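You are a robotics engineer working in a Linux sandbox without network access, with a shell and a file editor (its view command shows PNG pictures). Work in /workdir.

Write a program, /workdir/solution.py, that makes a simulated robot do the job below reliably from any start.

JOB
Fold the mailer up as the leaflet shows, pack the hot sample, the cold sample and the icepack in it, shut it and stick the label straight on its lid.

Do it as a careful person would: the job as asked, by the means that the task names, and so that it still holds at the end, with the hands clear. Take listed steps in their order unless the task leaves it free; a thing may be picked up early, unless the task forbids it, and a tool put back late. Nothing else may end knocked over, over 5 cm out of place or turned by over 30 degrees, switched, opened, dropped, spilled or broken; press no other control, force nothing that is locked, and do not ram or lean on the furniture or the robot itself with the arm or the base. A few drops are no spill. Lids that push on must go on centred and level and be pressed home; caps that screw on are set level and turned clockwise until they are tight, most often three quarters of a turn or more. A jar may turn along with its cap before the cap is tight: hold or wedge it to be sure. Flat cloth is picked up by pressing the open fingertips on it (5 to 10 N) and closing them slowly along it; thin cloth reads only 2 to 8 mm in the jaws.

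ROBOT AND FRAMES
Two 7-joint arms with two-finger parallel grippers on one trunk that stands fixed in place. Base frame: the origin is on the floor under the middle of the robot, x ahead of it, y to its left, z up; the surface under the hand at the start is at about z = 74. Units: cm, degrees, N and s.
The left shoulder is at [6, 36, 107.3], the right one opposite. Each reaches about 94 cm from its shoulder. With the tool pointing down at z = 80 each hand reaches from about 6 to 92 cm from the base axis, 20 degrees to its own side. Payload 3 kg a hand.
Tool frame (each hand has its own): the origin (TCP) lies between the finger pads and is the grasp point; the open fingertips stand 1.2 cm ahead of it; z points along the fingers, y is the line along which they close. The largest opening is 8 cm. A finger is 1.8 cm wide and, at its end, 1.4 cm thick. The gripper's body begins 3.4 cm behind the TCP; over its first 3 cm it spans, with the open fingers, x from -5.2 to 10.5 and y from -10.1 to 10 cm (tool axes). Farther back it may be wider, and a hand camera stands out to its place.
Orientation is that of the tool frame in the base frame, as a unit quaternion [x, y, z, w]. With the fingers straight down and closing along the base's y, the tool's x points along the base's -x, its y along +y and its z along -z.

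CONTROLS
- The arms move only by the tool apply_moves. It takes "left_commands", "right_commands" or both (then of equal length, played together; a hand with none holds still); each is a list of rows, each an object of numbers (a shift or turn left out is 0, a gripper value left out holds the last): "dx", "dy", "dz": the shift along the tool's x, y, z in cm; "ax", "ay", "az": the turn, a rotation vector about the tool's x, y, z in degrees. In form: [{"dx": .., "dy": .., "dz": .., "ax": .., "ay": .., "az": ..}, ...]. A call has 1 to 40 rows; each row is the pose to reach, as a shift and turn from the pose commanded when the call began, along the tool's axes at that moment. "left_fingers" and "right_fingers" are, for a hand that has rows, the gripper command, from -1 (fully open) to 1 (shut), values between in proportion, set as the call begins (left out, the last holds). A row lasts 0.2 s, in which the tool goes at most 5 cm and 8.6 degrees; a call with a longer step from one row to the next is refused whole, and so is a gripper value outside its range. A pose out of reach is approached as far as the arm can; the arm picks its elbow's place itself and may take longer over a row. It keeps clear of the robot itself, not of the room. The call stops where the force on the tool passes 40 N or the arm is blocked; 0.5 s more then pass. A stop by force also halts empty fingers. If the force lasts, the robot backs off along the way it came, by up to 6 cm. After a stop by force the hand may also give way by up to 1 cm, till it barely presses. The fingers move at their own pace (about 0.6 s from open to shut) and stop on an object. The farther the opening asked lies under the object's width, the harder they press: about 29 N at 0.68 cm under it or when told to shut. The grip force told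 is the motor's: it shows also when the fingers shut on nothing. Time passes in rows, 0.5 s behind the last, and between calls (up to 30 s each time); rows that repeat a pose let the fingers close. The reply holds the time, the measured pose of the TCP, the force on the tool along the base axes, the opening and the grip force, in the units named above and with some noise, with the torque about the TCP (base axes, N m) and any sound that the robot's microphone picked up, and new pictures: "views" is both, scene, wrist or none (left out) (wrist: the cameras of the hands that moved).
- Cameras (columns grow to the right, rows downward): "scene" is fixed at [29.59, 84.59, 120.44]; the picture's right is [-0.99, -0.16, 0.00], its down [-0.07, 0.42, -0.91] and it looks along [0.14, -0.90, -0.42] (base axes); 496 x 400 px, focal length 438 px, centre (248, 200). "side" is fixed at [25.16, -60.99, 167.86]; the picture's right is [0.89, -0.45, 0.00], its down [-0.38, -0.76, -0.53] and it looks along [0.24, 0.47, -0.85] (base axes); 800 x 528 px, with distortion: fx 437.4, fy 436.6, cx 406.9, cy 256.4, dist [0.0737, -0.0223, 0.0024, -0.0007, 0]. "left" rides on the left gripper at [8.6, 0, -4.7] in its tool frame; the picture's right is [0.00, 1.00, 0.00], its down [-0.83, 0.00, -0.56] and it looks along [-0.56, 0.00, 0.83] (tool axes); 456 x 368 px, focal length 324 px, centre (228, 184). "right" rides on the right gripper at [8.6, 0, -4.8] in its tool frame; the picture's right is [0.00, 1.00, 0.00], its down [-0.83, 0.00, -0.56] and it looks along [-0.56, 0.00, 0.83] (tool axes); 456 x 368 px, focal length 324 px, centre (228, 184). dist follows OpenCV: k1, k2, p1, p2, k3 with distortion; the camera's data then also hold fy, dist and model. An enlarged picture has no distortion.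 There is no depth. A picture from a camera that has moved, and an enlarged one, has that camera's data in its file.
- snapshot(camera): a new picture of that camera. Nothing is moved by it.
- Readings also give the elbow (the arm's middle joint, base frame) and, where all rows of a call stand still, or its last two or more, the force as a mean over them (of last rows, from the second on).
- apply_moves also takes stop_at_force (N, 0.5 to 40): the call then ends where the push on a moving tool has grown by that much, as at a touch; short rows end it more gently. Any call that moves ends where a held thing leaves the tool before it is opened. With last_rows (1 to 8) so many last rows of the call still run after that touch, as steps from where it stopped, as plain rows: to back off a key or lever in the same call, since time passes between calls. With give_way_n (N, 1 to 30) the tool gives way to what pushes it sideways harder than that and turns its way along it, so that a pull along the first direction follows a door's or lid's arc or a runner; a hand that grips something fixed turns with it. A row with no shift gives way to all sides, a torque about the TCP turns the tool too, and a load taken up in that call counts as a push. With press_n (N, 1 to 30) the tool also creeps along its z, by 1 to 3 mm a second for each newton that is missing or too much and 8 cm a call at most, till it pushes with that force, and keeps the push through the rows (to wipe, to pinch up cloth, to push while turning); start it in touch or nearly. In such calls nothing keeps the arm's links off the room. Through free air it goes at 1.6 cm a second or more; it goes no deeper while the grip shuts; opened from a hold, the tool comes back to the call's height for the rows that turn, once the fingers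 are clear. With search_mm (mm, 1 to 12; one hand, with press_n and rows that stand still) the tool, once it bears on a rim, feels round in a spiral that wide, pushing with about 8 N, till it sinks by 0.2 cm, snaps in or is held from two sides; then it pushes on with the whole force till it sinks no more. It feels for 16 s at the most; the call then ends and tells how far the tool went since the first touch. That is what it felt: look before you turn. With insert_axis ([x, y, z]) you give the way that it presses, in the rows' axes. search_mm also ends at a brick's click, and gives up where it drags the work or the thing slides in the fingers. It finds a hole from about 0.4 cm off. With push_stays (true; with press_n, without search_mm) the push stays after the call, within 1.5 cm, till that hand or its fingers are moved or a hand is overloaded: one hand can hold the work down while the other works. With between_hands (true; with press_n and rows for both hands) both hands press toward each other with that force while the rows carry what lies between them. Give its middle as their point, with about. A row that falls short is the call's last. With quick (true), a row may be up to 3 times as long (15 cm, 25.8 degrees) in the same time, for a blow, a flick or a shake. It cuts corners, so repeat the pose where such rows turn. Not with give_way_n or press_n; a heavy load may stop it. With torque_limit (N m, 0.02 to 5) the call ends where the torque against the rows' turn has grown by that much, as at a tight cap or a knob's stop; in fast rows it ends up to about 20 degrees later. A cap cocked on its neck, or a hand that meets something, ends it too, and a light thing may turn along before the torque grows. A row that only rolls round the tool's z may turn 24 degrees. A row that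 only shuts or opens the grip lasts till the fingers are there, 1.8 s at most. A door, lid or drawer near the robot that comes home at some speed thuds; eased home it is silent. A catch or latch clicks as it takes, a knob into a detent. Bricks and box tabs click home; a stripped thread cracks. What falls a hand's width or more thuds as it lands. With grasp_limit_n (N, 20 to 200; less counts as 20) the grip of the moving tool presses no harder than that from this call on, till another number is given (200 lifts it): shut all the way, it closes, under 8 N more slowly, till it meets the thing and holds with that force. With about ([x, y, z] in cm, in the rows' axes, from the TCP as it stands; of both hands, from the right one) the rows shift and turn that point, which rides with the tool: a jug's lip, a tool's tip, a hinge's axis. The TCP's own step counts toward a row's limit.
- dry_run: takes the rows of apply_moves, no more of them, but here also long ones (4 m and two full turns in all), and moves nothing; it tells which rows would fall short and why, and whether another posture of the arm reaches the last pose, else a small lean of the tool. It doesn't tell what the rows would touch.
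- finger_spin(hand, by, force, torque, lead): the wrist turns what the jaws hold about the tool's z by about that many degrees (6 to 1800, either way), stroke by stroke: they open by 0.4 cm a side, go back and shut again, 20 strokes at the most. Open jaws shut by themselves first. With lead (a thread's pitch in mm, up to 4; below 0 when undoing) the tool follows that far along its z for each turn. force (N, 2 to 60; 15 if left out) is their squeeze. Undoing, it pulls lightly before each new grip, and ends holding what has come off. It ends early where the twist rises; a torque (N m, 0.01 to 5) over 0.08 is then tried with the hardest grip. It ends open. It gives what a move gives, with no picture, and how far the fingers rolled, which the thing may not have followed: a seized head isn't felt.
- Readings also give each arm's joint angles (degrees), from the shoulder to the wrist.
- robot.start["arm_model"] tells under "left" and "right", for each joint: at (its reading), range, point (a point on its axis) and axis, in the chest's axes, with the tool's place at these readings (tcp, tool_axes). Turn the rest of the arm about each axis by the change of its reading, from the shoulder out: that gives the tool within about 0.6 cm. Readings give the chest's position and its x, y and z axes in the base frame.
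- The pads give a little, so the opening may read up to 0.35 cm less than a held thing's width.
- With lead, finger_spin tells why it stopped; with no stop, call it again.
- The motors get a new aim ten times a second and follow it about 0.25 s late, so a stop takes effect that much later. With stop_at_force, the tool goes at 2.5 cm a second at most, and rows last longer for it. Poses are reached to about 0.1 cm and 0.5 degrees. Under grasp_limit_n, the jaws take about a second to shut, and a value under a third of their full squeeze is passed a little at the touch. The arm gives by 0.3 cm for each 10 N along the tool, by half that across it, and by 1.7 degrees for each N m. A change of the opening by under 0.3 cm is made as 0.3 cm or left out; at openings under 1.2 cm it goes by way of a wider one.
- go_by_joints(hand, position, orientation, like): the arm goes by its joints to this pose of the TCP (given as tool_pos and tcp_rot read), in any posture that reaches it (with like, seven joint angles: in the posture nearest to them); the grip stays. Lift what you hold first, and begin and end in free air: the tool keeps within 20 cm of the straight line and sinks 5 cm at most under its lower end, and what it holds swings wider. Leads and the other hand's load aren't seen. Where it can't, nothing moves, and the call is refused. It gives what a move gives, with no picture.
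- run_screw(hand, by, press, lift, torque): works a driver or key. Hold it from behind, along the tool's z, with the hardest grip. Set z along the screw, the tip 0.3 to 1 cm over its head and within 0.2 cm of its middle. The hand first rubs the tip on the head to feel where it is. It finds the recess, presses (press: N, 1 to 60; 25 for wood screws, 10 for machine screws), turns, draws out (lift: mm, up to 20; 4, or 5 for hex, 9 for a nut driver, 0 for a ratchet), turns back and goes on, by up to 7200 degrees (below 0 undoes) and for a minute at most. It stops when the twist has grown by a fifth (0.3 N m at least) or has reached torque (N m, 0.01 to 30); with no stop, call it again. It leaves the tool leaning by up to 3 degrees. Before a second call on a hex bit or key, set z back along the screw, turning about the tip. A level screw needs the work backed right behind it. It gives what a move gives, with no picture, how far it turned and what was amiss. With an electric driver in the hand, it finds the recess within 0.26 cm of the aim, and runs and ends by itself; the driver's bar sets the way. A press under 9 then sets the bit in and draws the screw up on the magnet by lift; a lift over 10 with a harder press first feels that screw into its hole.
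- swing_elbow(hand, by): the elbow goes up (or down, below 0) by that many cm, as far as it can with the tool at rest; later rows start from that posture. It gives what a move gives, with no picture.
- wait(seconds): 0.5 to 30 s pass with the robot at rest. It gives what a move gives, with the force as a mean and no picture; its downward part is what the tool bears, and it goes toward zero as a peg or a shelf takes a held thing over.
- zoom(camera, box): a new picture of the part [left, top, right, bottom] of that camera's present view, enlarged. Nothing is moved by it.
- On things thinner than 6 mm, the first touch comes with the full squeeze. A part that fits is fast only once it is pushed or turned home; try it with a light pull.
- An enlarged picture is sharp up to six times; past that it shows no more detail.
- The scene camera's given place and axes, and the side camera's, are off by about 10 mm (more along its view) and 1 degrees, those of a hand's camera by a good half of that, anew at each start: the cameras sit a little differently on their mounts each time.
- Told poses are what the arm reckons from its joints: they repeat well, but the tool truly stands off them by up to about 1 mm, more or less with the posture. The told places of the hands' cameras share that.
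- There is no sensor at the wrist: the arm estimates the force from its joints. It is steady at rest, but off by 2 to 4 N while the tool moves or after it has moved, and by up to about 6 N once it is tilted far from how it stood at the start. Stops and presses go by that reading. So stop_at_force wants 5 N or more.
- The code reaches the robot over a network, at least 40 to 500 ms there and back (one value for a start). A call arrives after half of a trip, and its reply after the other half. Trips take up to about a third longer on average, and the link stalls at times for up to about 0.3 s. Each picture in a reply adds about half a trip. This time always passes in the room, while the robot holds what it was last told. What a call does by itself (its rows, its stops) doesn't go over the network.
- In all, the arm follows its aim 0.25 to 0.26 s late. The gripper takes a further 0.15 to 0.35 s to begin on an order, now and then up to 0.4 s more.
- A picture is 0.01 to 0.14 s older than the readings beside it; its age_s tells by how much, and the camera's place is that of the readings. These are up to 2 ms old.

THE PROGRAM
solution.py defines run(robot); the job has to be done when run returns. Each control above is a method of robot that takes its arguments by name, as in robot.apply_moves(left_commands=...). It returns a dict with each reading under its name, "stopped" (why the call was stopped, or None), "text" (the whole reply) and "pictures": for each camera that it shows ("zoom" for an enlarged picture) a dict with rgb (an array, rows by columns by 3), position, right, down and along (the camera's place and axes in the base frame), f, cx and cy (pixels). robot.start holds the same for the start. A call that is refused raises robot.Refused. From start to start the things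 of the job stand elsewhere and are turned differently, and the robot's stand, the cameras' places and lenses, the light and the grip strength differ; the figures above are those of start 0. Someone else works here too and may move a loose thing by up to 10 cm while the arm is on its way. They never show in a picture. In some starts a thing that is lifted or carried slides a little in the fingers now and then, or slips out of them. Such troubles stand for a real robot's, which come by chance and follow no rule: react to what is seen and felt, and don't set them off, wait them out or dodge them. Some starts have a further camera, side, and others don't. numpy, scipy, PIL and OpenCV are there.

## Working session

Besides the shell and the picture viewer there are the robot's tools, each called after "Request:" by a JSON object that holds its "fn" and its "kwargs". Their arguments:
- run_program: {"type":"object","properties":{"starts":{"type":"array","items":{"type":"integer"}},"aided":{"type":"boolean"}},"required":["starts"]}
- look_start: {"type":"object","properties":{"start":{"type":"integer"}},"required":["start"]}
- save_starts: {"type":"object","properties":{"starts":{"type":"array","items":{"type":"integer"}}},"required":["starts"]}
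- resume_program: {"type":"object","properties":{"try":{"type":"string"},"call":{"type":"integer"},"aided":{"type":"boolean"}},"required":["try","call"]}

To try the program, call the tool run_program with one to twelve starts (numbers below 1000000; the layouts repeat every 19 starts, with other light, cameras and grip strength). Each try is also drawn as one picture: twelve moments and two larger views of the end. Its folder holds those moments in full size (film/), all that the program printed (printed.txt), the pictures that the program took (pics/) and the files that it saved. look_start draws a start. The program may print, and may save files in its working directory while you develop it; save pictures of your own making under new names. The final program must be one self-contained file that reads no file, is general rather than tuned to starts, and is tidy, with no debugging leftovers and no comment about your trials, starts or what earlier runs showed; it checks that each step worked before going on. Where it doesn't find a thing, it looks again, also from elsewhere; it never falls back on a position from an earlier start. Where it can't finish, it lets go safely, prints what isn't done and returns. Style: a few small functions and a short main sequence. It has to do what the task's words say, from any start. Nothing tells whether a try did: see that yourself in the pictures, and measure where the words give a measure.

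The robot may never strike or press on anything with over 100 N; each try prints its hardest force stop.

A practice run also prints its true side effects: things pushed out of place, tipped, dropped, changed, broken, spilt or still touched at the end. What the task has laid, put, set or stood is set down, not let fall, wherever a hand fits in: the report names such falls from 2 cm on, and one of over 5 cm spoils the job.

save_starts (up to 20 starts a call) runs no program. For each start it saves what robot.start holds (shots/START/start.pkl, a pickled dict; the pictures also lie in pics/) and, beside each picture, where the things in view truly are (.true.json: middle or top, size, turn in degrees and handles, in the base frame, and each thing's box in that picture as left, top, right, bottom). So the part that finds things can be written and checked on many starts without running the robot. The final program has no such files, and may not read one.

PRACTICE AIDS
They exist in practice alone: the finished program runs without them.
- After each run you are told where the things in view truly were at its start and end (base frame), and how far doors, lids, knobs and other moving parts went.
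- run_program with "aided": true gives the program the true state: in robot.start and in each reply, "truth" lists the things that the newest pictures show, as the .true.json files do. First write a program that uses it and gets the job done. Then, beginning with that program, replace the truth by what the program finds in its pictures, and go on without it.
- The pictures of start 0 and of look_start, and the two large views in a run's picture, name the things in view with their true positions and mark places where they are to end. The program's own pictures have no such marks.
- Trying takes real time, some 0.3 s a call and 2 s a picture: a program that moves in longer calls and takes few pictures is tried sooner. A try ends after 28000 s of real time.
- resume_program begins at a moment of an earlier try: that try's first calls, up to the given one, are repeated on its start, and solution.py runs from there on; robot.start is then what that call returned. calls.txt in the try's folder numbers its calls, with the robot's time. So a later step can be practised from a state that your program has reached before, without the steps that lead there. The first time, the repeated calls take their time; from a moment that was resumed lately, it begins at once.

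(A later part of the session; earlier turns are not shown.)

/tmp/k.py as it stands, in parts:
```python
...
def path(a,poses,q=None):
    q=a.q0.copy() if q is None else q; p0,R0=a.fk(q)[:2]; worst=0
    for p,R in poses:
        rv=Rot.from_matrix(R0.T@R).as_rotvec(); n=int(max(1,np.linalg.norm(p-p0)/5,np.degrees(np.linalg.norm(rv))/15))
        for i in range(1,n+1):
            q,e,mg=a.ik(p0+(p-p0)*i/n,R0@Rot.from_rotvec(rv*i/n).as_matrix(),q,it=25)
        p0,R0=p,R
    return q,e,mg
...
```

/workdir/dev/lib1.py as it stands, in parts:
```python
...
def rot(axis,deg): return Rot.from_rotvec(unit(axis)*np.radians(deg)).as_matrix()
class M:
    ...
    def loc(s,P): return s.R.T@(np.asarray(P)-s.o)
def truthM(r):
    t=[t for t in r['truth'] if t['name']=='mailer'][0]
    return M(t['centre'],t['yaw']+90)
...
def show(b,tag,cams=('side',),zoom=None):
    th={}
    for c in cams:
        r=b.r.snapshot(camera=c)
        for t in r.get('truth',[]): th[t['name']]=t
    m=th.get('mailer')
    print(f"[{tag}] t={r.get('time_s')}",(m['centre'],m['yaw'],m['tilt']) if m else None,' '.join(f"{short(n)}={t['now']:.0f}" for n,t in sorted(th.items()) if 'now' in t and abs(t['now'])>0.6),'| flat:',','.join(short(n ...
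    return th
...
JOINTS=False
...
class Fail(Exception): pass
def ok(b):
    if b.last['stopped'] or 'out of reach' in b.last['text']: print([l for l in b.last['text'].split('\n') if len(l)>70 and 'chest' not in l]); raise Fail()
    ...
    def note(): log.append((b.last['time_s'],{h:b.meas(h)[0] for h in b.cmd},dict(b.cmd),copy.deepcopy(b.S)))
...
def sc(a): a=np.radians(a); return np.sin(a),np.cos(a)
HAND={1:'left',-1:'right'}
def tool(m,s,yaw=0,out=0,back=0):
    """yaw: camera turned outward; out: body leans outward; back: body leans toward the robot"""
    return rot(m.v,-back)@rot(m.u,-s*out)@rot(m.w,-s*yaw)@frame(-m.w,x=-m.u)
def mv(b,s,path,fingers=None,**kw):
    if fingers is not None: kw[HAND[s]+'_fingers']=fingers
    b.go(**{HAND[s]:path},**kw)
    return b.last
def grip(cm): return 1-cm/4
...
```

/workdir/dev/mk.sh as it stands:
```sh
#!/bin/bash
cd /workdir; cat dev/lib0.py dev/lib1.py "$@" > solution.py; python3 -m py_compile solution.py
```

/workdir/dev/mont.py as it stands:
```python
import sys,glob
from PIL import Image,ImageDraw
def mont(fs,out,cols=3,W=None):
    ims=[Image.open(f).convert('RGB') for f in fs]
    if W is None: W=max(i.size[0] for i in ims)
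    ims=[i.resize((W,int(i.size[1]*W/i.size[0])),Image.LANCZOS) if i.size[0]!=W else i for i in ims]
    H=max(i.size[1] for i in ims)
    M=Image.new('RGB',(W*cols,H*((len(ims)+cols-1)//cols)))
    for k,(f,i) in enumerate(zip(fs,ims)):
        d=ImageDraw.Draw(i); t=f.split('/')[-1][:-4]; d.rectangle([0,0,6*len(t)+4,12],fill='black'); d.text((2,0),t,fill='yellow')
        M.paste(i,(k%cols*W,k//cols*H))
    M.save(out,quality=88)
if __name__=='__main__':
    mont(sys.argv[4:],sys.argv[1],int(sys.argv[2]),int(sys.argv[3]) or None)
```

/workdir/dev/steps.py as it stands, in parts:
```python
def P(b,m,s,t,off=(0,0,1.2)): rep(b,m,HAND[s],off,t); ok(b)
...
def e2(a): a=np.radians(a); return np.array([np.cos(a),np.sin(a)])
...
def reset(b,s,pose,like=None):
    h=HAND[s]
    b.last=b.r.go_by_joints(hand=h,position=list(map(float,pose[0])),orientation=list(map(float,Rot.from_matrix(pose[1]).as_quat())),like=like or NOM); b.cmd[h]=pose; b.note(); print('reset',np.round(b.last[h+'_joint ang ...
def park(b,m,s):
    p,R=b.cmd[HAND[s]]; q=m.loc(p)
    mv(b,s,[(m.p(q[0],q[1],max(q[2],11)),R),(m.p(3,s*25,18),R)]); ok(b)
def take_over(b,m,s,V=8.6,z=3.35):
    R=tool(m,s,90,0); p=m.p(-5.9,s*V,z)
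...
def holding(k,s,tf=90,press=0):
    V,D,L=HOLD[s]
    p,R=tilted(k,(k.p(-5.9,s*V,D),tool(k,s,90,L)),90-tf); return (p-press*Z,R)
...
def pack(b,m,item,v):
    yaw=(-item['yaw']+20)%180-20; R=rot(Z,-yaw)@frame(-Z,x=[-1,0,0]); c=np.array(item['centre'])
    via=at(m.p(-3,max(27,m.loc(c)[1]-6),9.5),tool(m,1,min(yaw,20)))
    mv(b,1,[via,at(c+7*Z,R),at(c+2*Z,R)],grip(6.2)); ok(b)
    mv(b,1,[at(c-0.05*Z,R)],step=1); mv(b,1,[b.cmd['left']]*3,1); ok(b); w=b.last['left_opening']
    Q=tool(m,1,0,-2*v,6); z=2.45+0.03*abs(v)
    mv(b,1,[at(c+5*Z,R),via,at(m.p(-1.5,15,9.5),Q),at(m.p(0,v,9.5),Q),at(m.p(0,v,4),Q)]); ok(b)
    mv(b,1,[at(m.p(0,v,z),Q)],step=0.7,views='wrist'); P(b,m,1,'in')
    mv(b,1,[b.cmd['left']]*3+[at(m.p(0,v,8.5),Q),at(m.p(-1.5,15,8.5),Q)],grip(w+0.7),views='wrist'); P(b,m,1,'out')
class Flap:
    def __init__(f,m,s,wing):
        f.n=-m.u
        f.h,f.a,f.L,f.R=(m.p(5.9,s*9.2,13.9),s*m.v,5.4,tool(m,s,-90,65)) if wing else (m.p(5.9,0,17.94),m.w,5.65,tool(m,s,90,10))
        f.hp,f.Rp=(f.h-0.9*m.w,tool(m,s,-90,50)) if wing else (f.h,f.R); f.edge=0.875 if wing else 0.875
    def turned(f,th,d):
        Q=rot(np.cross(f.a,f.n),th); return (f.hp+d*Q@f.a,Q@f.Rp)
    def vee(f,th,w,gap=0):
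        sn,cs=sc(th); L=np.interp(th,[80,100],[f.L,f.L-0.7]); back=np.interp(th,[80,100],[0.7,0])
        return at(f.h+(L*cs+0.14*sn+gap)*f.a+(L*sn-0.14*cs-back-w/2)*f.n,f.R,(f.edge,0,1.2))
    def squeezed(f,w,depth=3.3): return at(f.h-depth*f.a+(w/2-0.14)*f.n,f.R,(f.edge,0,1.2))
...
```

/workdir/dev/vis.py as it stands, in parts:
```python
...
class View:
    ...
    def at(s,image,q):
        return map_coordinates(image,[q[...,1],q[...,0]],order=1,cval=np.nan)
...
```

Request:
{"fn": "resume_program", "kwargs": {"try": "082_start16", "call": 114, "aided": true}}

```text
start 16: the program ran to its end; ended at 322 s after 37 calls; force stops 0; side effects: none; picture: runs/083_start16/film.png
truly, at the start (base frame, cm): mailer middle [38.5, -7.3, 74.1], turned -88.0 degrees; hot sample middle [56.5, 29.9, 75.2], turned 12.0 degrees; mailer inside top [38.9, -7.3, 74.3], turned -88.0 degrees; cold sample middle [54.6, 37.1, 75.2], turned 15.0 degrees; icepack middle [52.7, 44.4, 75.2], turned 18.0 degrees; label middle [46.2, -41.2, 81.5], turned -115.0 degrees; sample box leaflet middle [80.9, -15.8, 87.3], turned -105.0 degrees; sample tray middle [54.6, 37.1, 74.4], turned 15.0 degrees; mailer tuck flap middle [65.0, -6.6, 74.1], turned to -0.0 degrees (shut 90.0, open 0.0); mailer right lid wing middle [56.8, -18.4, 74.1], turned to 0.0 degrees (shut 90.0, open 0.0); mailer lid middle [56.4, -6.8, 74.1], turned to -0.0 degrees (shut 90.0, open 0.0); mailer right back ear middle [47.8, -19.7, 74.1], turned to 0.0 degrees (shut 90.0, open 0.0); mailer left inner wall middle [38.0, 13.1, 74.1], turned to 0.0 degrees (shut 90.0, open 0.0); mailer back wall middle [47.6, -7.1, 74.1], turned to -0.0 degrees (shut 90.0, open 0.0); mailer left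 wall top middle [38.1, 9.7, 74.1], turned to 0.0 degrees (shut 90.0, open 0.0); mailer left back ear middle [47.1, 5.5, 74.1], turned to 0.0 degrees (shut 90.0, open 0.0)
truly, at the end (base frame, cm): mailer middle [53.1, -0.1, 74.1], turned -91.0 degrees; icepack middle [54.8, 5.0, 75.1], turned -1.0 degrees; label middle [46.2, -41.2, 81.5], turned -115.0 degrees; mailer tuck flap middle [49.6, -0.1, 91.1], turned to 5.2 degrees (shut 90.0, open 0.0); mailer lid middle [55.3, -0.2, 84.8], turned to 40.8 degrees (shut 90.0, open 0.0); mailer left lid wing middle [55.7, 11.3, 85.0], turned to -4.1 degrees (shut 90.0, open 0.0); mailer right lid wing middle [55.0, -11.7, 85.0], turned to -3.1 degrees (shut 90.0, open 0.0); mailer left wall top middle [53.3, 9.9, 80.4], turned to 94.0 degrees (shut 90.0, open 0.0); mailer right wall top middle [52.8, -10.2, 80.4], turned to 94.8 degrees (shut 90.0, open 0.0); mailer front wall middle [47.2, 0.0, 77.3], turned to 89.8 degrees (shut 90.0, open 0.0); mailer back wall middle [59.0, -0.3, 77.3], turned to 89.7 degrees (shut 90.0, open 0.0); mailer left inner wall middle [53.3, 9.5, 77.3], turned to 85.4 degrees (shut 90.0, open 0.0); mailer left front ear middle [50.0, 9.9, 77.2], turned to 89.5 degrees (shut 90.0, open 0.0); mailer left outer wall middle [53.3, 10.2, 77.3], turned to 89.6 degrees (shut 90.0, open 0.0); mailer right inner wall middle [52.8, -9.8, 77.3], turned to 84.5 degrees (shut 90.0, open 0.0); mailer right outer wall middle [52.8, -10.5, 77.3], turned to 89.6 degrees (shut 90.0, open 0.0)
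truly, parts that move: mailer tuck flap turns from 90 (shut) to 0 (open) degrees: -0 at the start, -4.2 to 51.8 on the way, 5.2 at the end; mailer right lid wing turns from 90 (shut) to 0 (open) degrees: 0 at the start, -16.6 to 0.1 on the way, -3.1 at the end; mailer lid turns from 90 (shut) to 0 (open) degrees: -0 at the start, -1.1 to 77.9 on the way, 40.8 at the end; mailer right back ear turns from 90 (shut) to 0 (open) degrees: 0 at the start, 0 to 0 on the way, 0 at the end; mailer left inner wall turns from 90 (shut) to 0 (open) degrees: 0 at the start, 0 to 96.5 on the way, 85.4 at the end; mailer back wall turns from 90 (shut) to 0 (open) degrees: -0 at the start, -0 to 91.2 on the way, 89.7 at the end; mailer left wall top turns from 90 (shut) to 0 (open) degrees: 0 at the start, 0 to 94 on the way, 94 at the end; mailer left back ear turns from 90 (shut) to 0 (open) degrees: 0 at the start, 0 to 89.5 on the way, 89.5 at the end
8, 64]
out tip [-1.45 15.07  8.39] F [0.8 1.  0.1] Fo [-0.9 -0.5  0.6] 4.6 (array([0. , 0. , 0.1]), -90.0, 0) B=89.1  [16, 10, 10, 152, -18, 14, 44]
in tip [0.13 5.06 2.68] F [0.7 0.2 4.2] Fo [-1.7 -0.1 -0.3] 4.32 (array([0. , 0. , 0.1]), -90.0, 0) B=89.1  [24, 28, 13, 131, -39, 29, 72]
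out tip [-1.48 15.02  8.38] F [-0.7 -0.2  1.9] Fo [-2.1  0.7 -0.8] 5.02 (array([0. , 0. , 0.1]), -90.0, 0) B=89.1  [15, 11, 13, 147, -34, 26, 60]
[46.1 -0.1 74. ] 0.0 [('hot sample', array([ 0.1, -5.1,  1.1]), 1.0), ('cold sample', array([ 0.2, -0.4,  1.1]), 0.0), ('icepack', array([0.1, 5.2, 1.1]), 0.0)]
pinch tip [ 5.93  0.2  21.03] F [-1.3  0.1 -0.2] Fo [-0.3  0.7 -0.5] 0.26 (array([0. , 0. , 0.2]), -90.0, 0) B=89.4  [42, 11, -6, 123, 14, 40, -64]
turned tip [ 3.06  0.21 19.04] F [-1.7 -3.1 -3.5] Fo [-0.8  0.3  0.3] 0.26 (array([3.9, 0. , 0.4]), -90.0, 2) B=91.2 lid=13.4 tuck=51.8  [84, 11, -36, 140, -129, 44, 74]
rest tip [ 5.93  0.93 24.28] F [-0.7  0.7 -0.5] Fo [ 0.4 -0.6 -0.3] 4.88 (array([3.8, 0. , 0.1]), -90.0, 0) B=90.8 tuck=23.4  [74, 12, -39, 120, 21, 47, -68]
90 tip [ 3.51  0.8  18.27] F [ 0.1 -1.3  1.2] Fo [-0.1 -0.1  0. ] 4.9 (array([3.8, 0. , 0.2]), -91.0, 0) B=91.2 lid=14.7 tuck=26.2  [74, 14, -35, 126, 26, 38, -70]
120 tip [ 3.99  0.9  16.33] F [-2.3  0.8  8.9] Fo [0.6 0.2 1.5] 4.84 (array([3.8, 0.1, 2.2]), -90.0, 21) B=89.9 Lwing=-3.7 lid=48.6 Rwing=-3.6 tuck=23.7  [72, 17, -33, 126, 29, 36, -73]
3.2 tip [ 4.4   0.92 15.43] F [-3.7 -0.8  7. ] Fo [0.7 0.  1.4] 3.3 (array([4.2, 0.1, 2.8]), -90.0, 27) B=89.8 Lwing=-10.1 lid=60.8 Rwing=-9.8 tuck=20.5  [71, 19, -32, 125, 30, 36, -74]
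2.0 tip [ 5.03  0.89 15.07] F [-2.3 -0.5  7.3] Fo [0.5 0.  1.4] 2.4 (array([5. , 0.1, 3.6]), -91.0, 36) B=89.6 Lwing=-15.6 lid=72.8 Rwing=-14.9 tuck=10.7  [70, 20, -32, 124, 31, 36, -75]
1.2 tip [ 5.34  0.97 15.1 ] F [-2.   1.5  7.3] Fo [0.  0.5 1.5] 1.56 (array([5.5, 0.1, 3.7]), -93.0, 38) B=89.6 Lwing=-17.7 lid=77.9 Rwing=-16.6 tuck=-4.2  [72, 21, -34, 123, 32, 37, -76]
105 tip [ 3.55  0.86 16.88] F [-1.3  1.  -2.2] Fo [1.9 0.3 1.9] 4.88 (array([7. , 0. , 0.1]), -91.0, 0) B=89.7 Lwing=-4.1 lid=40.8 Rwing=-3.1 tuck=5.2  [73, 16, -35, 126, 29, 37, -72]
tuck done tip [ 3.84  0.83 24.15] F [-0.7 -0.4 -0.9] Fo [1.8 0.5 1.9] 4.88 (array([7. , 0. , 0.1]), -91.0, 0) B=89.7 Lwing=-4.1 lid=40.8 Rwing=-3.1 tuck=5.2  [75, 8, -37, 124, 18, 45, -64]
[tuck] t=None ([53.1, -0.1, 74.1], -91.0, 0) B=90 F=90 Lfe=90 Liw=85 Lwing=-4 Low=90 Lwt=94 lid=41 Riw=84 Rwing=-3 Row=90 Rwt=95 tuck=5 | flat:
```

```bash
cd /workdir; grep -E "^(in|out) " runs/083_start16/printed.txt | cut -c1-150; python3 - <<'E'
s=open('dev/steps.py').read()
s=s.replace("z=2.45+0.03*abs(v)","z=2.0+0.11*abs(v)")
a=s.index("class Flap")
s=s[:a]+'''def lidded(m,al):
    """frame of the box carried along with the lid, which stands upright at al=90"""
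    k=M(m.o,m.ang); Q=rot(m.v,al-90); c=m.p(5.9,0,6.44)
    k.o=c+Q@(m.o-c); k.R=Q@m.R; k.u,k.v,k.w=k.R.T
    return k
def crease_tuck(b,m,s,TH=120,AL=135):
    def pose(al,th,d):
        k=lidded(m,al); Q=rot(m.v,-th); return (k.p(5.9,s*3,17.94)+d*Q@k.w,Q@tool(k,s,90,18))
    mv(b,s,[pose(90,0,10),pose(90,0,4.3)],grip(4)); ok(b)
    mv(b,s,[pose(90,0,4.3)]*3,1,views='wrist'); P(b,m,s,'pinch')
    mv(b,s,[pose(90+(AL-90)*min(1,1.5*f),TH*f,4.3) for f in np.linspace(0,1,16)[1:]]+[pose(AL,TH,4.3)],views='wrist'); P(b,m,s,'turned')
    mv(b,s,[pose(AL-10*f,TH-50*f,4.3) for f in np.linspace(0,1,7)[1:]],views='wrist'); P(b,m,s,'back')
    mv(b,s,[pose(AL-10,TH-50,4.3)]*2+[pose(AL-15,TH-55,10)],grip(5),views='wrist'); P(b,m,s,'off')
class Wing:
    def __init__(f,k,s):
        f.n=-k.u; f.h=k.p(5.9,s*9.2,13.9); f.a=s*k.v; f.R=tool(k,s,-90,65)
        f.hp,f.Rp=f.h-0.9*k.w,tool(k,s,-90,55)
    def turned(f,th,d):
        Q=rot(np.cross(f.a,f.n),th); return (f.hp+d*Q@f.a,Q@f.Rp)
    def vee(f,th,w,gap=0):
        sn,cs=sc(th); L=np.interp(th,[80,100],[5.4,4.7]); back=np.interp(th,[80,100],[0.7,0])
        return at(f.h+(L*cs+0.14*sn+gap)*f.a+(L*sn-0.14*cs-back-w/2)*f.n,f.R,(0.875,0,1.2))
    def squeezed(f,w,depth=3.3): return at(f.h-depth*f.a+(w/2-0.14)*f.n,f.R,(0.875,0,1.2))
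def crease_wings(b,m,al,TH=62):
    k=lidded(m,al); flaps={s:Wing(k,s) for s in HAND}
    def go(path,fingers,tag='',**kw):
        b.go(**{HAND[s]:path(f) for s,f in flaps.items()},**{HAND[s]+'_fingers':fingers for s in flaps},views='wrist' if tag else None,**kw)
        if tag:
            for s in flaps: P(b,k,s,tag)
        ok(b)
    for s,f in flaps.items(): reset(b,s,f.turned(0,13),[41,15,-25,139,86,53,36])
    go(lambda f:[f.turned(0,4)],grip(4),step=3)
    go(lambda f:[f.turned(0,4)]*3,1,'pinch')
    go(lambda f:[f.turned(t,4) for t in np.linspace(0,TH,10)[1:]],1,'turned')
    go(lambda f:[f.turned(TH,4)]*2+[f.turned(t,8) for t in np.linspace(TH,10,8)]+[f.vee(TH/2,4.9,1.5)],grip(4.9),'rest')
    go(lambda f:[f.vee(t,4.9) for t in np.linspace(TH/2,90,7)],grip(4.9),'90',step=1)
    go(lambda f:[f.vee(t,4.9) for t in (100,110,120)],grip(4.9),'120',step=1)
    go(lambda f:[f.squeezed(3.2,3.0)]*3,grip(3.2),'3.2')
    go(lambda f:[f.squeezed(2.0)]*3,grip(2.0),'2.0')
    go(lambda f:[f.squeezed(1.4)]*3,grip(1.2),'1.2')
    go(lambda f:[f.squeezed(4.9,3.0)]*2+[f.vee(105,4.9)],grip(4.9),'105')
'''
s=s.replace("""    p,R=b.cmd[HAND[s]]
    mv(b,s,[(p,R)]*2+[(p-5*R[:,2],R)],grip(3)); ok(b)
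""","""def let_go(b,s):
    p,R=b.cmd[HAND[s]]
    mv(b,s,[(p,R)]*2+[(p-5*R[:,2],R)],grip(3)); ok(b)
""")
open('dev/steps.py','w').write(s)
E
cat > dev/e67.py <<'E'
HIDE={'Lfe','Lbe','Low','Liw','Rbe','Rfe','Row','Riw','F'}; JOINTS=True
def things(b):
    T={}
    for c in ('side','scene'):
        for t in b.r.snapshot(camera=c)['truth']: T[t['name']]=t
    return T
def main(b):
    m=M((46,0),0)
    b.go(left=[holding(m,1,90,0.3)],right=[(m.p(3,-14,33),tool(m,-1,70,10))]); ok(b)
    crease_tuck(b,m,-1)
    mv(b,-1,[(m.p(3,-27,28),tool(m,-1,60,10))]); let_go(b,1)
    mv(b,1,[(m.p(-5,22,16),tool(m,1,30))]); T=things(b); m=truthM({'truth':T.values()}); print(m.o,m.ang,T['mailer lid']['now'],T['mailer tuck flap']['now'])
    for n,v in (('hot sample',-5.1),('cold sample',0),('icepack',5.1)): pack(b,m,T[n],v)
    mv(b,1,[(m.p(-1,25,14),tool(m,1))]); T=things(b); m=truthM({'truth':T.values()}); print(m.o,m.ang,[(n,m.loc(T[n]['centre']),T[n]['yaw']) for n in ('hot sample','cold sample','icepack')])
    b.S['m']=(m.o[:2],m.ang); b.S['al']=90-T['mailer lid']['now']; b.note()
    crease_wings(b,m,b.S['al'])
    show(b,'wings',('side','scene'))
E
dev/mk.sh dev/vis.py dev/steps.py dev/e67.py
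```

```text
in tip [ 0.13 -5.11  2.58] F [0.6 2.3 1.2] Fo [-1.  -0.1  0.9] 3.92 (array([0. , 0. , 0.1]), -90.0, 0) B=89.1  [40, 32, 5, 128, 2, 8, 42]
out tip [-1.49 15.    8.49] F [ 1.6 -0.7  1.4] Fo [-1.4 -0.1 -0.2] 4.6 (array([0. , 0. , 0.1]), -90.0, 0) B=89.1  [7, 10, 23, 155, 22, 6, 7]
in tip [0.11 0.03 2.51] F [1.  1.5 2.2] Fo [-0.2  0.5 -0.2] 3.92 (array([0. , 0. , 0.1]), -90.0, 0) B=89.1  [32, 30, 8, 130, -26, 18, 64]
out tip [-1.45 15.07  8.39] F [0.8 1.  0.1] Fo [-0.9 -0.5  0.6] 4.6 (array([0. , 0. , 0.1]), -90.0, 0) B=89.1  [16, 10, 10, 152, -18, 14, 44]
in tip [0.13 5.06 2.68] F [0.7 0.2 4.2] Fo [-1.7 -0.1 -0.3] 4.32 (array([0. , 0. , 0.1]), -90.0, 0) B=89.1  [24, 28, 13, 131, -39, 29, 72]
out tip [-1.48 15.02  8.38] F [-0.7 -0.2  1.9] Fo [-2.1  0.7 -0.8] 5.02 (array([0. , 0. , 0.1]), -90.0, 0) B=89.1  [15, 11, 13, 147, -34, 26, 60]
```

Request:
{"fn": "resume_program", "kwargs": {"try": "082_start16", "call": 112, "aided": true}}

```text
start 16: the program ran to its end; ended at 346 s after 46 calls; force stops 0; side effects: sample box right dust is still touched; sample box left dust is still touched; picture: runs/084_start16/film.png
truly, at the start (base frame, cm): mailer middle [38.5, -7.3, 74.1], turned -88.0 degrees; hot sample middle [56.5, 29.9, 75.2], turned 12.0 degrees; mailer inside top [38.9, -7.3, 74.3], turned -88.0 degrees; cold sample middle [54.6, 37.1, 75.2], turned 15.0 degrees; icepack middle [52.7, 44.4, 75.2], turned 18.0 degrees; label middle [46.2, -41.2, 81.5], turned -115.0 degrees; sample box leaflet middle [80.9, -15.8, 87.3], turned -105.0 degrees; sample tray middle [54.6, 37.1, 74.4], turned 15.0 degrees; mailer tuck flap middle [65.0, -6.6, 74.1], turned to -0.0 degrees (shut 90.0, open 0.0); mailer right lid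 wing middle [56.8, -18.4, 74.1], turned to 0.0 degrees (shut 90.0, open 0.0); mailer lid middle [56.4, -6.8, 74.1], turned to -0.0 degrees (shut 90.0, open 0.0); mailer right back ear middle [47.8, -19.7, 74.1], turned to 0.0 degrees (shut 90.0, open 0.0); mailer left inner wall middle [38.0, 13.1, 74.1], turned to 0.0 degrees (shut 90.0, open 0.0); mailer back wall middle [47.6, -7.1, 74.1], turned to -0.0 degrees (shut 90.0, open 0.0); mailer left wall top middle [38.1, 9.7, 74.1], turned to 0.0 degrees (shut 90.0, open 0.0); mailer left back ear middle [47.1, 5.5, 74.1], turned to 0.0 degrees (shut 90.0, open 0.0)
truly, at the end (base frame, cm): mailer middle [45.0, -0.2, 74.1], turned -92.0 degrees; hot sample middle [44.6, -5.5, 75.1], turned -3.0 degrees; cold sample middle [45.0, -0.5, 75.1], turned -3.0 degrees; icepack middle [45.1, 5.0, 75.1], turned -2.0 degrees; label middle [46.2, -41.2, 81.5], turned -115.0 degrees; mailer left lid wing middle [51.1, 8.2, 86.7], turned to 104.4 degrees (shut 90.0, open 0.0); mailer right lid wing middle [50.7, -8.6, 86.6], turned to 114.2 degrees (shut 90.0, open 0.0); mailer lid middle [52.9, -0.4, 85.8], turned to -20.1 degrees (shut 90.0, open 0.0); mailer left wall top middle [45.3, 9.8, 80.5], turned to 82.9 degrees (shut 90.0, open 0.0); mailer tuck flap middle [53.1, -0.4, 93.3], turned to 60.5 degrees (shut 90.0, open 0.0); mailer right wall top middle [44.6, -10.2, 80.5], turned to 82.9 degrees (shut 90.0, open 0.0); mailer left inner wall middle [45.3, 9.5, 77.4], turned to 96.4 degrees (shut 90.0, open 0.0); mailer left outer wall middle [45.3, 10.2, 77.3], turned to 89.6 degrees (shut 90.0, open 0.0); mailer right inner wall middle [44.7, -9.8, 77.4], turned to 96.4 degrees (shut 90.0, open 0.0); mailer right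 outer wall middle [44.6, -10.5, 77.3], turned to 89.6 degrees (shut 90.0, open 0.0); mailer back wall middle [50.9, -0.4, 77.3], turned to 89.7 degrees (shut 90.0, open 0.0)
truly, parts that move: mailer tuck flap turns from 90 (shut) to 0 (open) degrees: -0 at the start, -0.9 to 118.8 on the way, 60.5 at the end; mailer right lid wing turns from 90 (shut) to 0 (open) degrees: 0 at the start, 0 to 167.2 on the way, 114.2 at the end; mailer lid turns from 90 (shut) to 0 (open) degrees: -0 at the start, -40.9 to 1.5 on the way, -20.1 at the end; mailer right back ear turns from 90 (shut) to 0 (open) degrees: 0 at the start, 0 to 89.5 on the way, 89.5 at the end; mailer left inner wall turns from 90 (shut) to 0 (open) degrees: 0 at the start, 0 to 96.5 on the way, 96.4 at the end; mailer back wall turns from 90 (shut) to 0 (open) degrees: -0 at the start, -0 to 89.9 on the way, 89.7 at the end; mailer left wall top turns from 90 (shut) to 0 (open) degrees: 0 at the start, 0 to 82.9 on the way, 82.9 at the end; mailer left back ear turns from 90 (shut) to 0 (open) degrees: 0 at the start, 0 to 89.5 on the way, 89.5 at the end
2.9 lid=-16.9 Rwing=88.3 Rwt=82.8 tuck=60.6  [28, 24, -18, 129, 84, 74, 51]
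90 tip [ 3.6  -9.73 13.09] F [-2.1 -0.1 -2.1] Fo [0.1 3.9 0.3] 4.9 (array([ 2.1,  0.1, -1.6]), -88.0, 0) Lwing=91.7 Lwt=82.9 lid=-16.9 Rwing=88.3 Rwt=82.8 tuck=60.6  [28, 24, -18, 129, 84, 75, 51]
120 tip [ 4.21  7.35 13.11] F [-0.6  3.8  0.6] Fo [-2.3 -0.1 -1.9] 4.92 (array([ 2.1, -0.3, -1.7]), -88.0, 0) B=89.9 Lwing=125.3 Lwt=82.9 lid=-16.8 Rwing=125.1 Rwt=82.8 tuck=60.6  [29, 26, -16, 127, 86, 73, 52]
120 tip [ 4.18 -7.36 13.13] F [-2.3 -0.1 -1.9] Fo [-0.6  3.8  0.6] 4.92 (array([ 2.1, -0.3, -1.7]), -88.0, 0) B=89.9 Lwing=125.3 Lwt=82.9 lid=-16.8 Rwing=125.1 Rwt=82.8 tuck=60.6  [29, 25, -16, 127, 86, 73, 52]
3.2 tip [ 4.43  6.6  13.12] F [0.4 3.2 1. ] Fo [-0.3  0.4 -1. ] 3.22 (array([ 2.4,  0. , -1.6]), -90.0, 0) B=89.8 Lwing=135.3 Lwt=82.9 lid=-20.4 Rwing=136.4 Rwt=82.8 tuck=60.6  [30, 26, -16, 126, 87, 72, 53]
3.2 tip [ 4.42 -6.6  13.1 ] F [-0.3  0.4 -1. ] Fo [0.4 3.2 1. ] 3.22 (array([ 2.4,  0. , -1.6]), -90.0, 0) B=89.8 Lwing=135.3 Lwt=82.9 lid=-20.4 Rwing=136.4 Rwt=82.8 tuck=60.6  [29, 26, -16, 126, 87, 73, 52]
2.0 tip [ 5.03  6.28 13.05] F [ 0.2  1.  -0.3] Fo [-1.1  0.5 -1.4] 2.04 (array([ 2.5,  0. , -1.5]), -90.0, 0) B=89.7 Lwing=152.1 Lwt=82.9 lid=-19.6 Rwing=153.1 Rwt=82.9 tuck=60.5  [29, 27, -15, 125, 87, 72, 53]
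2.0 tip [ 5.04 -6.27 13.07] F [-1.1  0.5 -1.4] Fo [ 0.2  1.  -0.3] 2.0 (array([ 2.5,  0. , -1.5]), -90.0, 0) B=89.7 Lwing=152.1 Lwt=82.9 lid=-19.6 Rwing=153.1 Rwt=82.9 tuck=60.5  [29, 27, -15, 125, 87, 73, 53]
1.2 tip [ 5.35  6.31 13.04] F [ 1.6  1.8 -0.9] Fo [-2.2  0.4 -3. ] 1.08 (array([ 2.3,  0. , -1.5]), -90.0, 0) B=89.7 Lwing=166.4 Lwt=82.9 lid=-19.2 Rwing=167.2 Rwt=82.9 tuck=60.5  [29, 27, -15, 124, 87, 73, 53]
1.2 tip [ 5.31 -6.28 13.05] F [-2.2  0.4 -3. ] Fo [ 1.6  1.8 -0.9] 1.04 (array([ 2.3,  0. , -1.5]), -90.0, 0) B=89.7 Lwing=166.4 Lwt=82.9 lid=-19.2 Rwing=167.2 Rwt=82.9 tuck=60.5  [29, 28, -15, 124, 87, 73, 53]
105 tip [ 3.74  8.52 13.13] F [-0.6  1.7 -0.2] Fo [-1.2  1.  -2.8] 4.88 (array([ 1.4, -0.1, -1.9]), -92.0, 0) Lwing=104.4 Lwt=82.9 lid=-20.1 Rwing=114.0 Rwt=82.9 tuck=60.5  [28, 24, -16, 128, 86, 73, 52]
105 tip [ 3.73 -8.49 13.14] F [-1.2  1.  -2.8] Fo [-0.6  1.7 -0.2] 4.96 (array([ 1.4, -0.1, -1.9]), -92.0, 0) Lwing=104.4 Lwt=82.9 lid=-20.1 Rwing=114.0 Rwt=82.9 tuck=60.5  [28, 24, -16, 128, 85, 74, 52]
[wings] t=None ([45.0, -0.2, 74.1], -92.0, 0) B=90 Liw=96 Lwing=104 Low=90 Lwt=83 lid=-20 Riw=96 Rwing=114 Row=90 Rwt=83 tuck=60 | flat:
```

```bash
cd /workdir; head -28 runs/084_start16/printed.txt | cut -c1-230;  tail -n +113 runs/084_start16/calls.txt | awk '{printf "%s %s %s; ", $1,$2,$4}'; R=runs/084_start16/pics; python3 dev/mont.py /tmp/a.jpg 2 700 $(ls $R/*side.png | tail -1) $(ls $R/*scene.png | tail -1)
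```

```text
resumed /workdir/runs/082_start16/state.pkl
pinch tip [ 5.88 -2.69 21.13] F [-1.6 -0.4 -0.7] Fo [-0.8  1.4 13.6] 0.28 (array([ 0.2, -0.1,  0.2]), -90.0, 0) B=89.5 Lwt=82.8 lid=1.5  [42, 8, -9, 129, 28, 36, -78]
turned tip [11.05 -2.62 15.6 ] F [ 0.1 -2.3  1. ] Fo [-0.4  1.2 11.3] 0.28 (array([ 0.2, -0.1,  0.1]), -90.0, 0) B=87.6 Lwt=82.8 lid=-40.9 tuck=118.8  [7, 22, 30, 136, -158, 56, 75]
back tip [10.66 -2.63 18.54] F [-0.2  0.8  0.7] Fo [-1.5  2.8 12.5] 0.28 (array([ 0.2, -0.1,  0.1]), -90.0, 0) B=89.9 Lwt=82.8 lid=-34.6 tuck=70.6  [11, 18, 13, 124, -102, 0, 29]
off tip [ 6.55 -2.64 23.62] F [-1.7 -0.6 -2.3] Fo [ 1.2  2.4 11.1] 5.02 (array([ 0.2, -0.1,  0.2]), -90.0, 0) B=89.3 Lwt=82.9 lid=-19.8 tuck=60.7  [12, 5, 15, 136, -78, -1, 8]
[46.2 -0.1 74. ] 0.0 -19.7 60.6
in tip [ 0.11 -5.12  2.58] F [2.2 1.1 1.8] Fo [-1.1 -0.4  1. ] 3.92 (array([0. , 0. , 0.1]), -90.0, 0) B=89.4 Lwt=82.9 lid=-19.7 Rwt=82.8  [40, 32, 5, 128, 3, 8, 41]
out tip [-1.41 14.99  8.43] F [-0.2 -0.7  1. ] Fo [-2.   1.5 -0.4] 4.6 (array([0. , 0. , 0.1]), -90.0, 0) B=89.4 Lwt=82.9 lid=-19.7 tuck=60.6  [8, 10, 22, 154, 22, 6, 7]
in tip [ 0.11 -0.05  2.08] F [0.2 2.7 4.8] Fo [-0.7  0.2  0. ] 3.92 (array([0. , 0. , 0.1]), -90.0, 0) B=89.4 Lwt=82.9 lid=-19.7 Rwt=82.8  [33, 30, 7, 129, -25, 17, 63]
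out tip [-1.44 15.03  8.42] F [0.4 1.2 0.4] Fo [ 0.1 -0.5  0.7] 4.62 (array([0. , 0. , 0.1]), -90.0, 0) B=89.4 Lwt=82.9 lid=-19.7 tuck=60.6  [17, 10, 10, 152, -17, 14, 43]
in tip [0.14 5.02 2.7 ] F [1.2 0.  4.3] Fo [-1.6  0.2 -1.4] 4.32 (array([0. , 0. , 0.1]), -90.0, 0) B=89.4 Lwt=82.9 lid=-19.7 Rwt=82.8  [27, 28, 11, 131, -37, 28, 71]
out tip [-1.46 15.04  8.43] F [1.1 1.  1. ] Fo [-1.3  0.5 -1. ] 5.02 (array([0. , 0. , 0.1]), -90.0, 0) B=89.4 Lwt=82.9 lid=-19.7 tuck=60.6  [18, 10, 11, 147, -33, 26, 59]
[46.2 -0.1 74. ] 0.0 [('hot sample', array([ 0.1, -5.3,  1.1]), 0.0), ('cold sample', array([ 0.1, -0.4,  1.1]), 0.0), ('icepack', array([0.1, 5.1, 1.1]), 0.0)]
reset [22, 26, -23, 125, 68, 76, 53] [26.29, 31.3, 132.5]
reset [22, 26, -23, 125, 68, 76, 53] [26.29, -31.51, 132.51]
pinch tip [ 5.91 12.21 12.34] F [0.2 2.  0.1] Fo [-2.5  1.3 -2. ] 0.28 (array([ 2.5,  0. , -1.5]), -90.0, 0) Lwt=82.9 Rwt=82.8  [27, 26, -18, 124, 75, 70, 57]
pinch tip [  5.92 -12.25  12.32] F [-2.5  1.3 -2. ] Fo [0.2 2.  0.1] 0.26 (array([ 2.5,  0. , -1.5]), -90.0, 0) Lwt=82.9 Rwt=82.8  [27, 26, -18, 124, 75, 70, 57]
turned tip [ 3.23 10.7  12.31] F [1.5 1.9 2. ] Fo [ 0.6 -1.7 -2.8] 0.28 (array([ 2.5,  0. , -1.5]), -90.0, 0) Lwing=61.4 Lwt=82.9 lid=-19.7 Rwing=62.0 Rwt=82.8  [47, 14, -13, 133, 140, 8, 54]
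turned tip [  3.19 -10.62  12.34] F [ 0.6 -1.7 -2.8] Fo [1.5 1.9 2. ] 0.28 (array([ 2.5,  0. , -1.5]), -90.0, 0) Lwing=61.4 Lwt=82.9 lid=-19.7 Rwing=62.0 Rwt=82.8  [47, 14, -13, 133, 140, 7, 54]
rest tip [ 6.37 15.78 13.15] F [-0.5  2.2 -1.2] Fo [-1.8  1.1 -2.4] 4.92 (array([ 2.2,  0.1, -1.6]), -89.0, 0) B=89.9 Lwing=29.3 Lwt=82.9 lid=-15.1 Rwing=29.5 Rwt=82.8 tuck=60.6  [24, 28, -22, 124, 80, 80, 50]
rest tip [  6.39 -15.8   13.17] F [-1.8  1.1 -2.4] Fo [-0.5  2.2 -1.2] 4.9 (array([ 2.2,  0.1, -1.6]), -89.0, 0) B=89.9 Lwing=29.3 Lwt=82.9 lid=-15.1 Rwing=29.5 Rwt=82.8 tuck=60.6  [24, 28, -22, 124, 80, 81, 50]
90 tip [ 3.64  9.82 13.09] F [0.1 3.9 0.3] Fo [-2.1 -0.1 -2.1] 4.9 (array([ 2.1,  0.1, -1.6]), -88.0, 0) Lwing=91.7 Lwt=82.9 lid=-16.9 Rwing=88.3 Rwt=82.8 tuck=60.6  [28, 24, -18, 129, 84, 74, 51]
90 tip [ 3.6  -9.73 13.09] F [-2.1 -0.1 -2.1] Fo [0.1 3.9 0.3] 4.9 (array([ 2.1,  0.1, -1.6]), -88.0, 0) Lwing=91.7 Lwt=82.9 lid=-16.9 Rwing=88.3 Rwt=82.8 tuck=60.6  [28, 24, -18, 129, 84, 75, 51]
120 tip [ 4.21  7.35 13.11] F [-0.6  3.8  0.6] Fo [-2.3 -0.1 -1.9] 4.92 (array([ 2.1, -0.3, -1.7]), -88.0, 0) B=89.9 Lwing=125.3 Lwt=82.9 lid=-16.8 Rwing=125.1 Rwt=82.8 tuck=60.6  [29, 26, -16, 127, 86, 73, 52]
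120 tip [ 4.18 -7.36 13.13] F [-2.3 -0.1 -1.9] Fo [-0.6  3.8  0.6] 4.92 (array([ 2.1, -0.3, -1.7]), -88.0, 0) B=89.9 Lwing=125.3 Lwt=82.9 lid=-16.8 Rwing=125.1 Rwt=82.8 tuck=60.6  [29, 25, -16, 127, 86, 73, 52]
3.2 tip [ 4.43  6.6  13.12] F [0.4 3.2 1. ] Fo [-0.3  0.4 -1. ] 3.22 (array([ 2.4,  0. , -1.6]), -90.0, 0) B=89.8 Lwing=135.3 Lwt=82.9 lid=-20.4 Rwing=136.4 Rwt=82.8 tuck=60.6  [30, 26, -16, 126, 87, 72, 53]
3.2 tip [ 4.42 -6.6  13.1 ] F [-0.3  0.4 -1. ] Fo [0.4 3.2 1. ] 3.22 (array([ 2.4,  0. , -1.6]), -90.0, 0) B=89.8 Lwing=135.3 Lwt=82.9 lid=-20.4 Rwing=136.4 Rwt=82.8 tuck=60.6  [29, 26, -16, 126, 87, 73, 52]
2.0 tip [ 5.03  6.28 13.05] F [ 0.2  1.  -0.3] Fo [-1.1  0.5 -1.4] 2.04 (array([ 2.5,  0. , -1.5]), -90.0, 0) B=89.7 Lwing=152.1 Lwt=82.9 lid=-19.6 Rwing=153.1 Rwt=82.9 tuck=60.5  [29, 27, -15, 125, 87, 72, 53]
113 248.2 apply_moves; 114 250.1 apply_moves; 115 251.9 apply_moves; 116 259.1 apply_moves; 117 261.1 apply_moves; 118 264.3 apply_moves; 119 267.1 apply_moves; 120 269.6 apply_moves; 121 272.1 apply_moves; 122 272.3 snapshot; 123 272.5 snapshot; 124 275.7 apply_moves; 125 277.0 apply_moves; 126 278.7 apply_moves; 127 282.7 apply_moves; 128 284.0 apply_moves; 129 287.2 apply_moves; 130 290.1 apply_moves; 131 291.4 apply_moves; 132 293.6 apply_moves; 133 297.6 apply_moves; 134 298.9 apply_moves; 135 301.7 apply_moves; 136 304.6 apply_moves; 137 305.9 apply_moves; 138 307.6 apply_moves; 139 311.5 apply_moves; 140 312.8 apply_moves; 141 315.4 apply_moves; 142 317.6 apply_moves; 143 317.7 snapshot; 144 318.0 snapshot; 145 321.3 go_by_joints; 146 324.8 go_by_joints; 147 326.1 apply_moves; 148 328.0 apply_moves; 149 330.8 apply_moves; 150 335.0 apply_moves; 151 337.5 apply_moves; 152 338.9 apply_moves; 153 340.4 apply_moves; 154 342.3 apply_moves; 155 343.8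 apply_moves; 156 345.2 apply_moves; 157 345.6 snapshot; 158 345.8 snapshot; 
```

View /tmp/a.jpg

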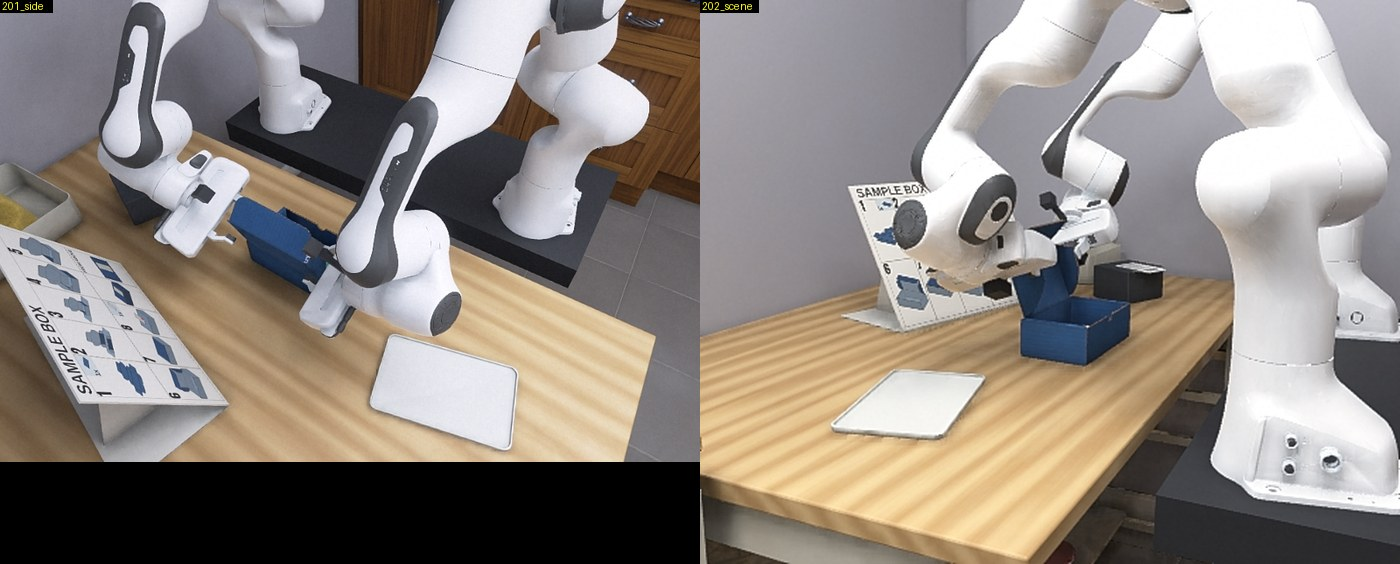

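```bash
cd /workdir; cat >> dev/steps.py <<'E'
def lower_lid(b,m,al,to=58):
    def go(path,fingers,tag='',**kw):
        b.go(**{HAND[s]:path(s) for s in HAND},**{HAND[s]+'_fingers':fingers for s in HAND},views='wrist' if tag else None,**kw)
        if tag: P(b,m,1,tag)
        ok(b)
    W=lambda s,a:Wing(lidded(m,a),s)
    go(lambda s:[W(s,al).squeezed(0.8)]*3,1,'shut')
    go(lambda s:[W(s,a).squeezed(0.8) for a in np.linspace(al,to,8)[1:]],1,'rolled')
    go(lambda s:[W(s,to+4).squeezed(3.6,3.1)]*3+[W(s,to+4).squeezed(3.6,d) for d in (2,1,0,-1.5,-6)],grip(3.6),'released')
def backstop(m,du,dz=0):
    R=tool(m,1,180,0,-25); return at(m.p(6.04+du,2.5,4.2+dz),R,(-0.875,0,1.2))
def shut(b,m,w=5.5,V=-2):
    def hand(q,lean):
        R=tool(m,-1,90,0,lean); return at(m.p(q[0],V,q[1]),R,(0,np.sign(R[:,1]@-m.u)*w/2,1.2))
    def tuck(al,th,gap=0):
        return hand([5.9,6.44]+11.5*e2(180-al)+3.8*e2(180-al+th)+(0.14+gap)*e2(90-al+th),30)
    def press(q,al):
        sn,cs=sc(al); h=(q[0]-5.9)*sn+(q[1]-6.44)*cs
        return hand(q,np.degrees(np.arcsin((0.14-h)/w))-al)
    reset(b,1,backstop(m,5,12),[24,20,0,130,0,60,-150])
    reset(b,-1,tuck(78,60,7),[50,8,-10,135,-70,25,10])
    b.go(left=[backstop(m,3,0),backstop(m,-0.5)],right=[tuck(78,60,2)],left_fingers=-1,right_fingers=grip(w),step=2,views='wrist'); P(b,m,1,'backstop')
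    m.o=m.o-0.5*m.u
    mv(b,-1,[tuck(a,60) for a in np.linspace(78,34,10)],views='wrist'); P(b,m,-1,'lowered')
    mv(b,-1,[tuck(34,t) for t in (68,76,84,92)],views='wrist'); P(b,m,-1,'92')
    mv(b,-1,[tuck(34,t) for t in (98,104,108,112)],views='wrist'); P(b,m,-1,'112')
    mv(b,-1,[press((-4.6,9.15),34),press((-4.75,9.0),30),press((-4.9,8.9),26)],views='wrist'); P(b,m,-1,'26')
    mv(b,-1,[press((-5.6,8.3),20),press((-6.3,7.5),12)],views='wrist'); P(b,m,-1,'12')
    mv(b,-1,[press((-7,7.0),6),press((-8,6.6),0),press((-8,6.3),-2)],views='wrist',step=0.3); P(b,m,-1,'0')
    b.go(left=[backstop(m,2),backstop(m,2,10)],right=[hand((-8,16),0)],views='wrist'); P(b,m,-1,'off')
E
cat > dev/e68.py <<'E'
HIDE={'Lfe','Lbe','Low','Liw','Rbe','Rfe','Row','Riw','F'}; JOINTS=True
def main(b):
    m=M(*b.S['m'])
    lower_lid(b,m,b.S['al'])
    show(b,'lowered',('side','scene'))
    shut(b,m)
    show(b,'shut',('side','scene'))
E
dev/mk.sh dev/vis.py dev/steps.py dev/e68.py
```

```text
(no output)
```

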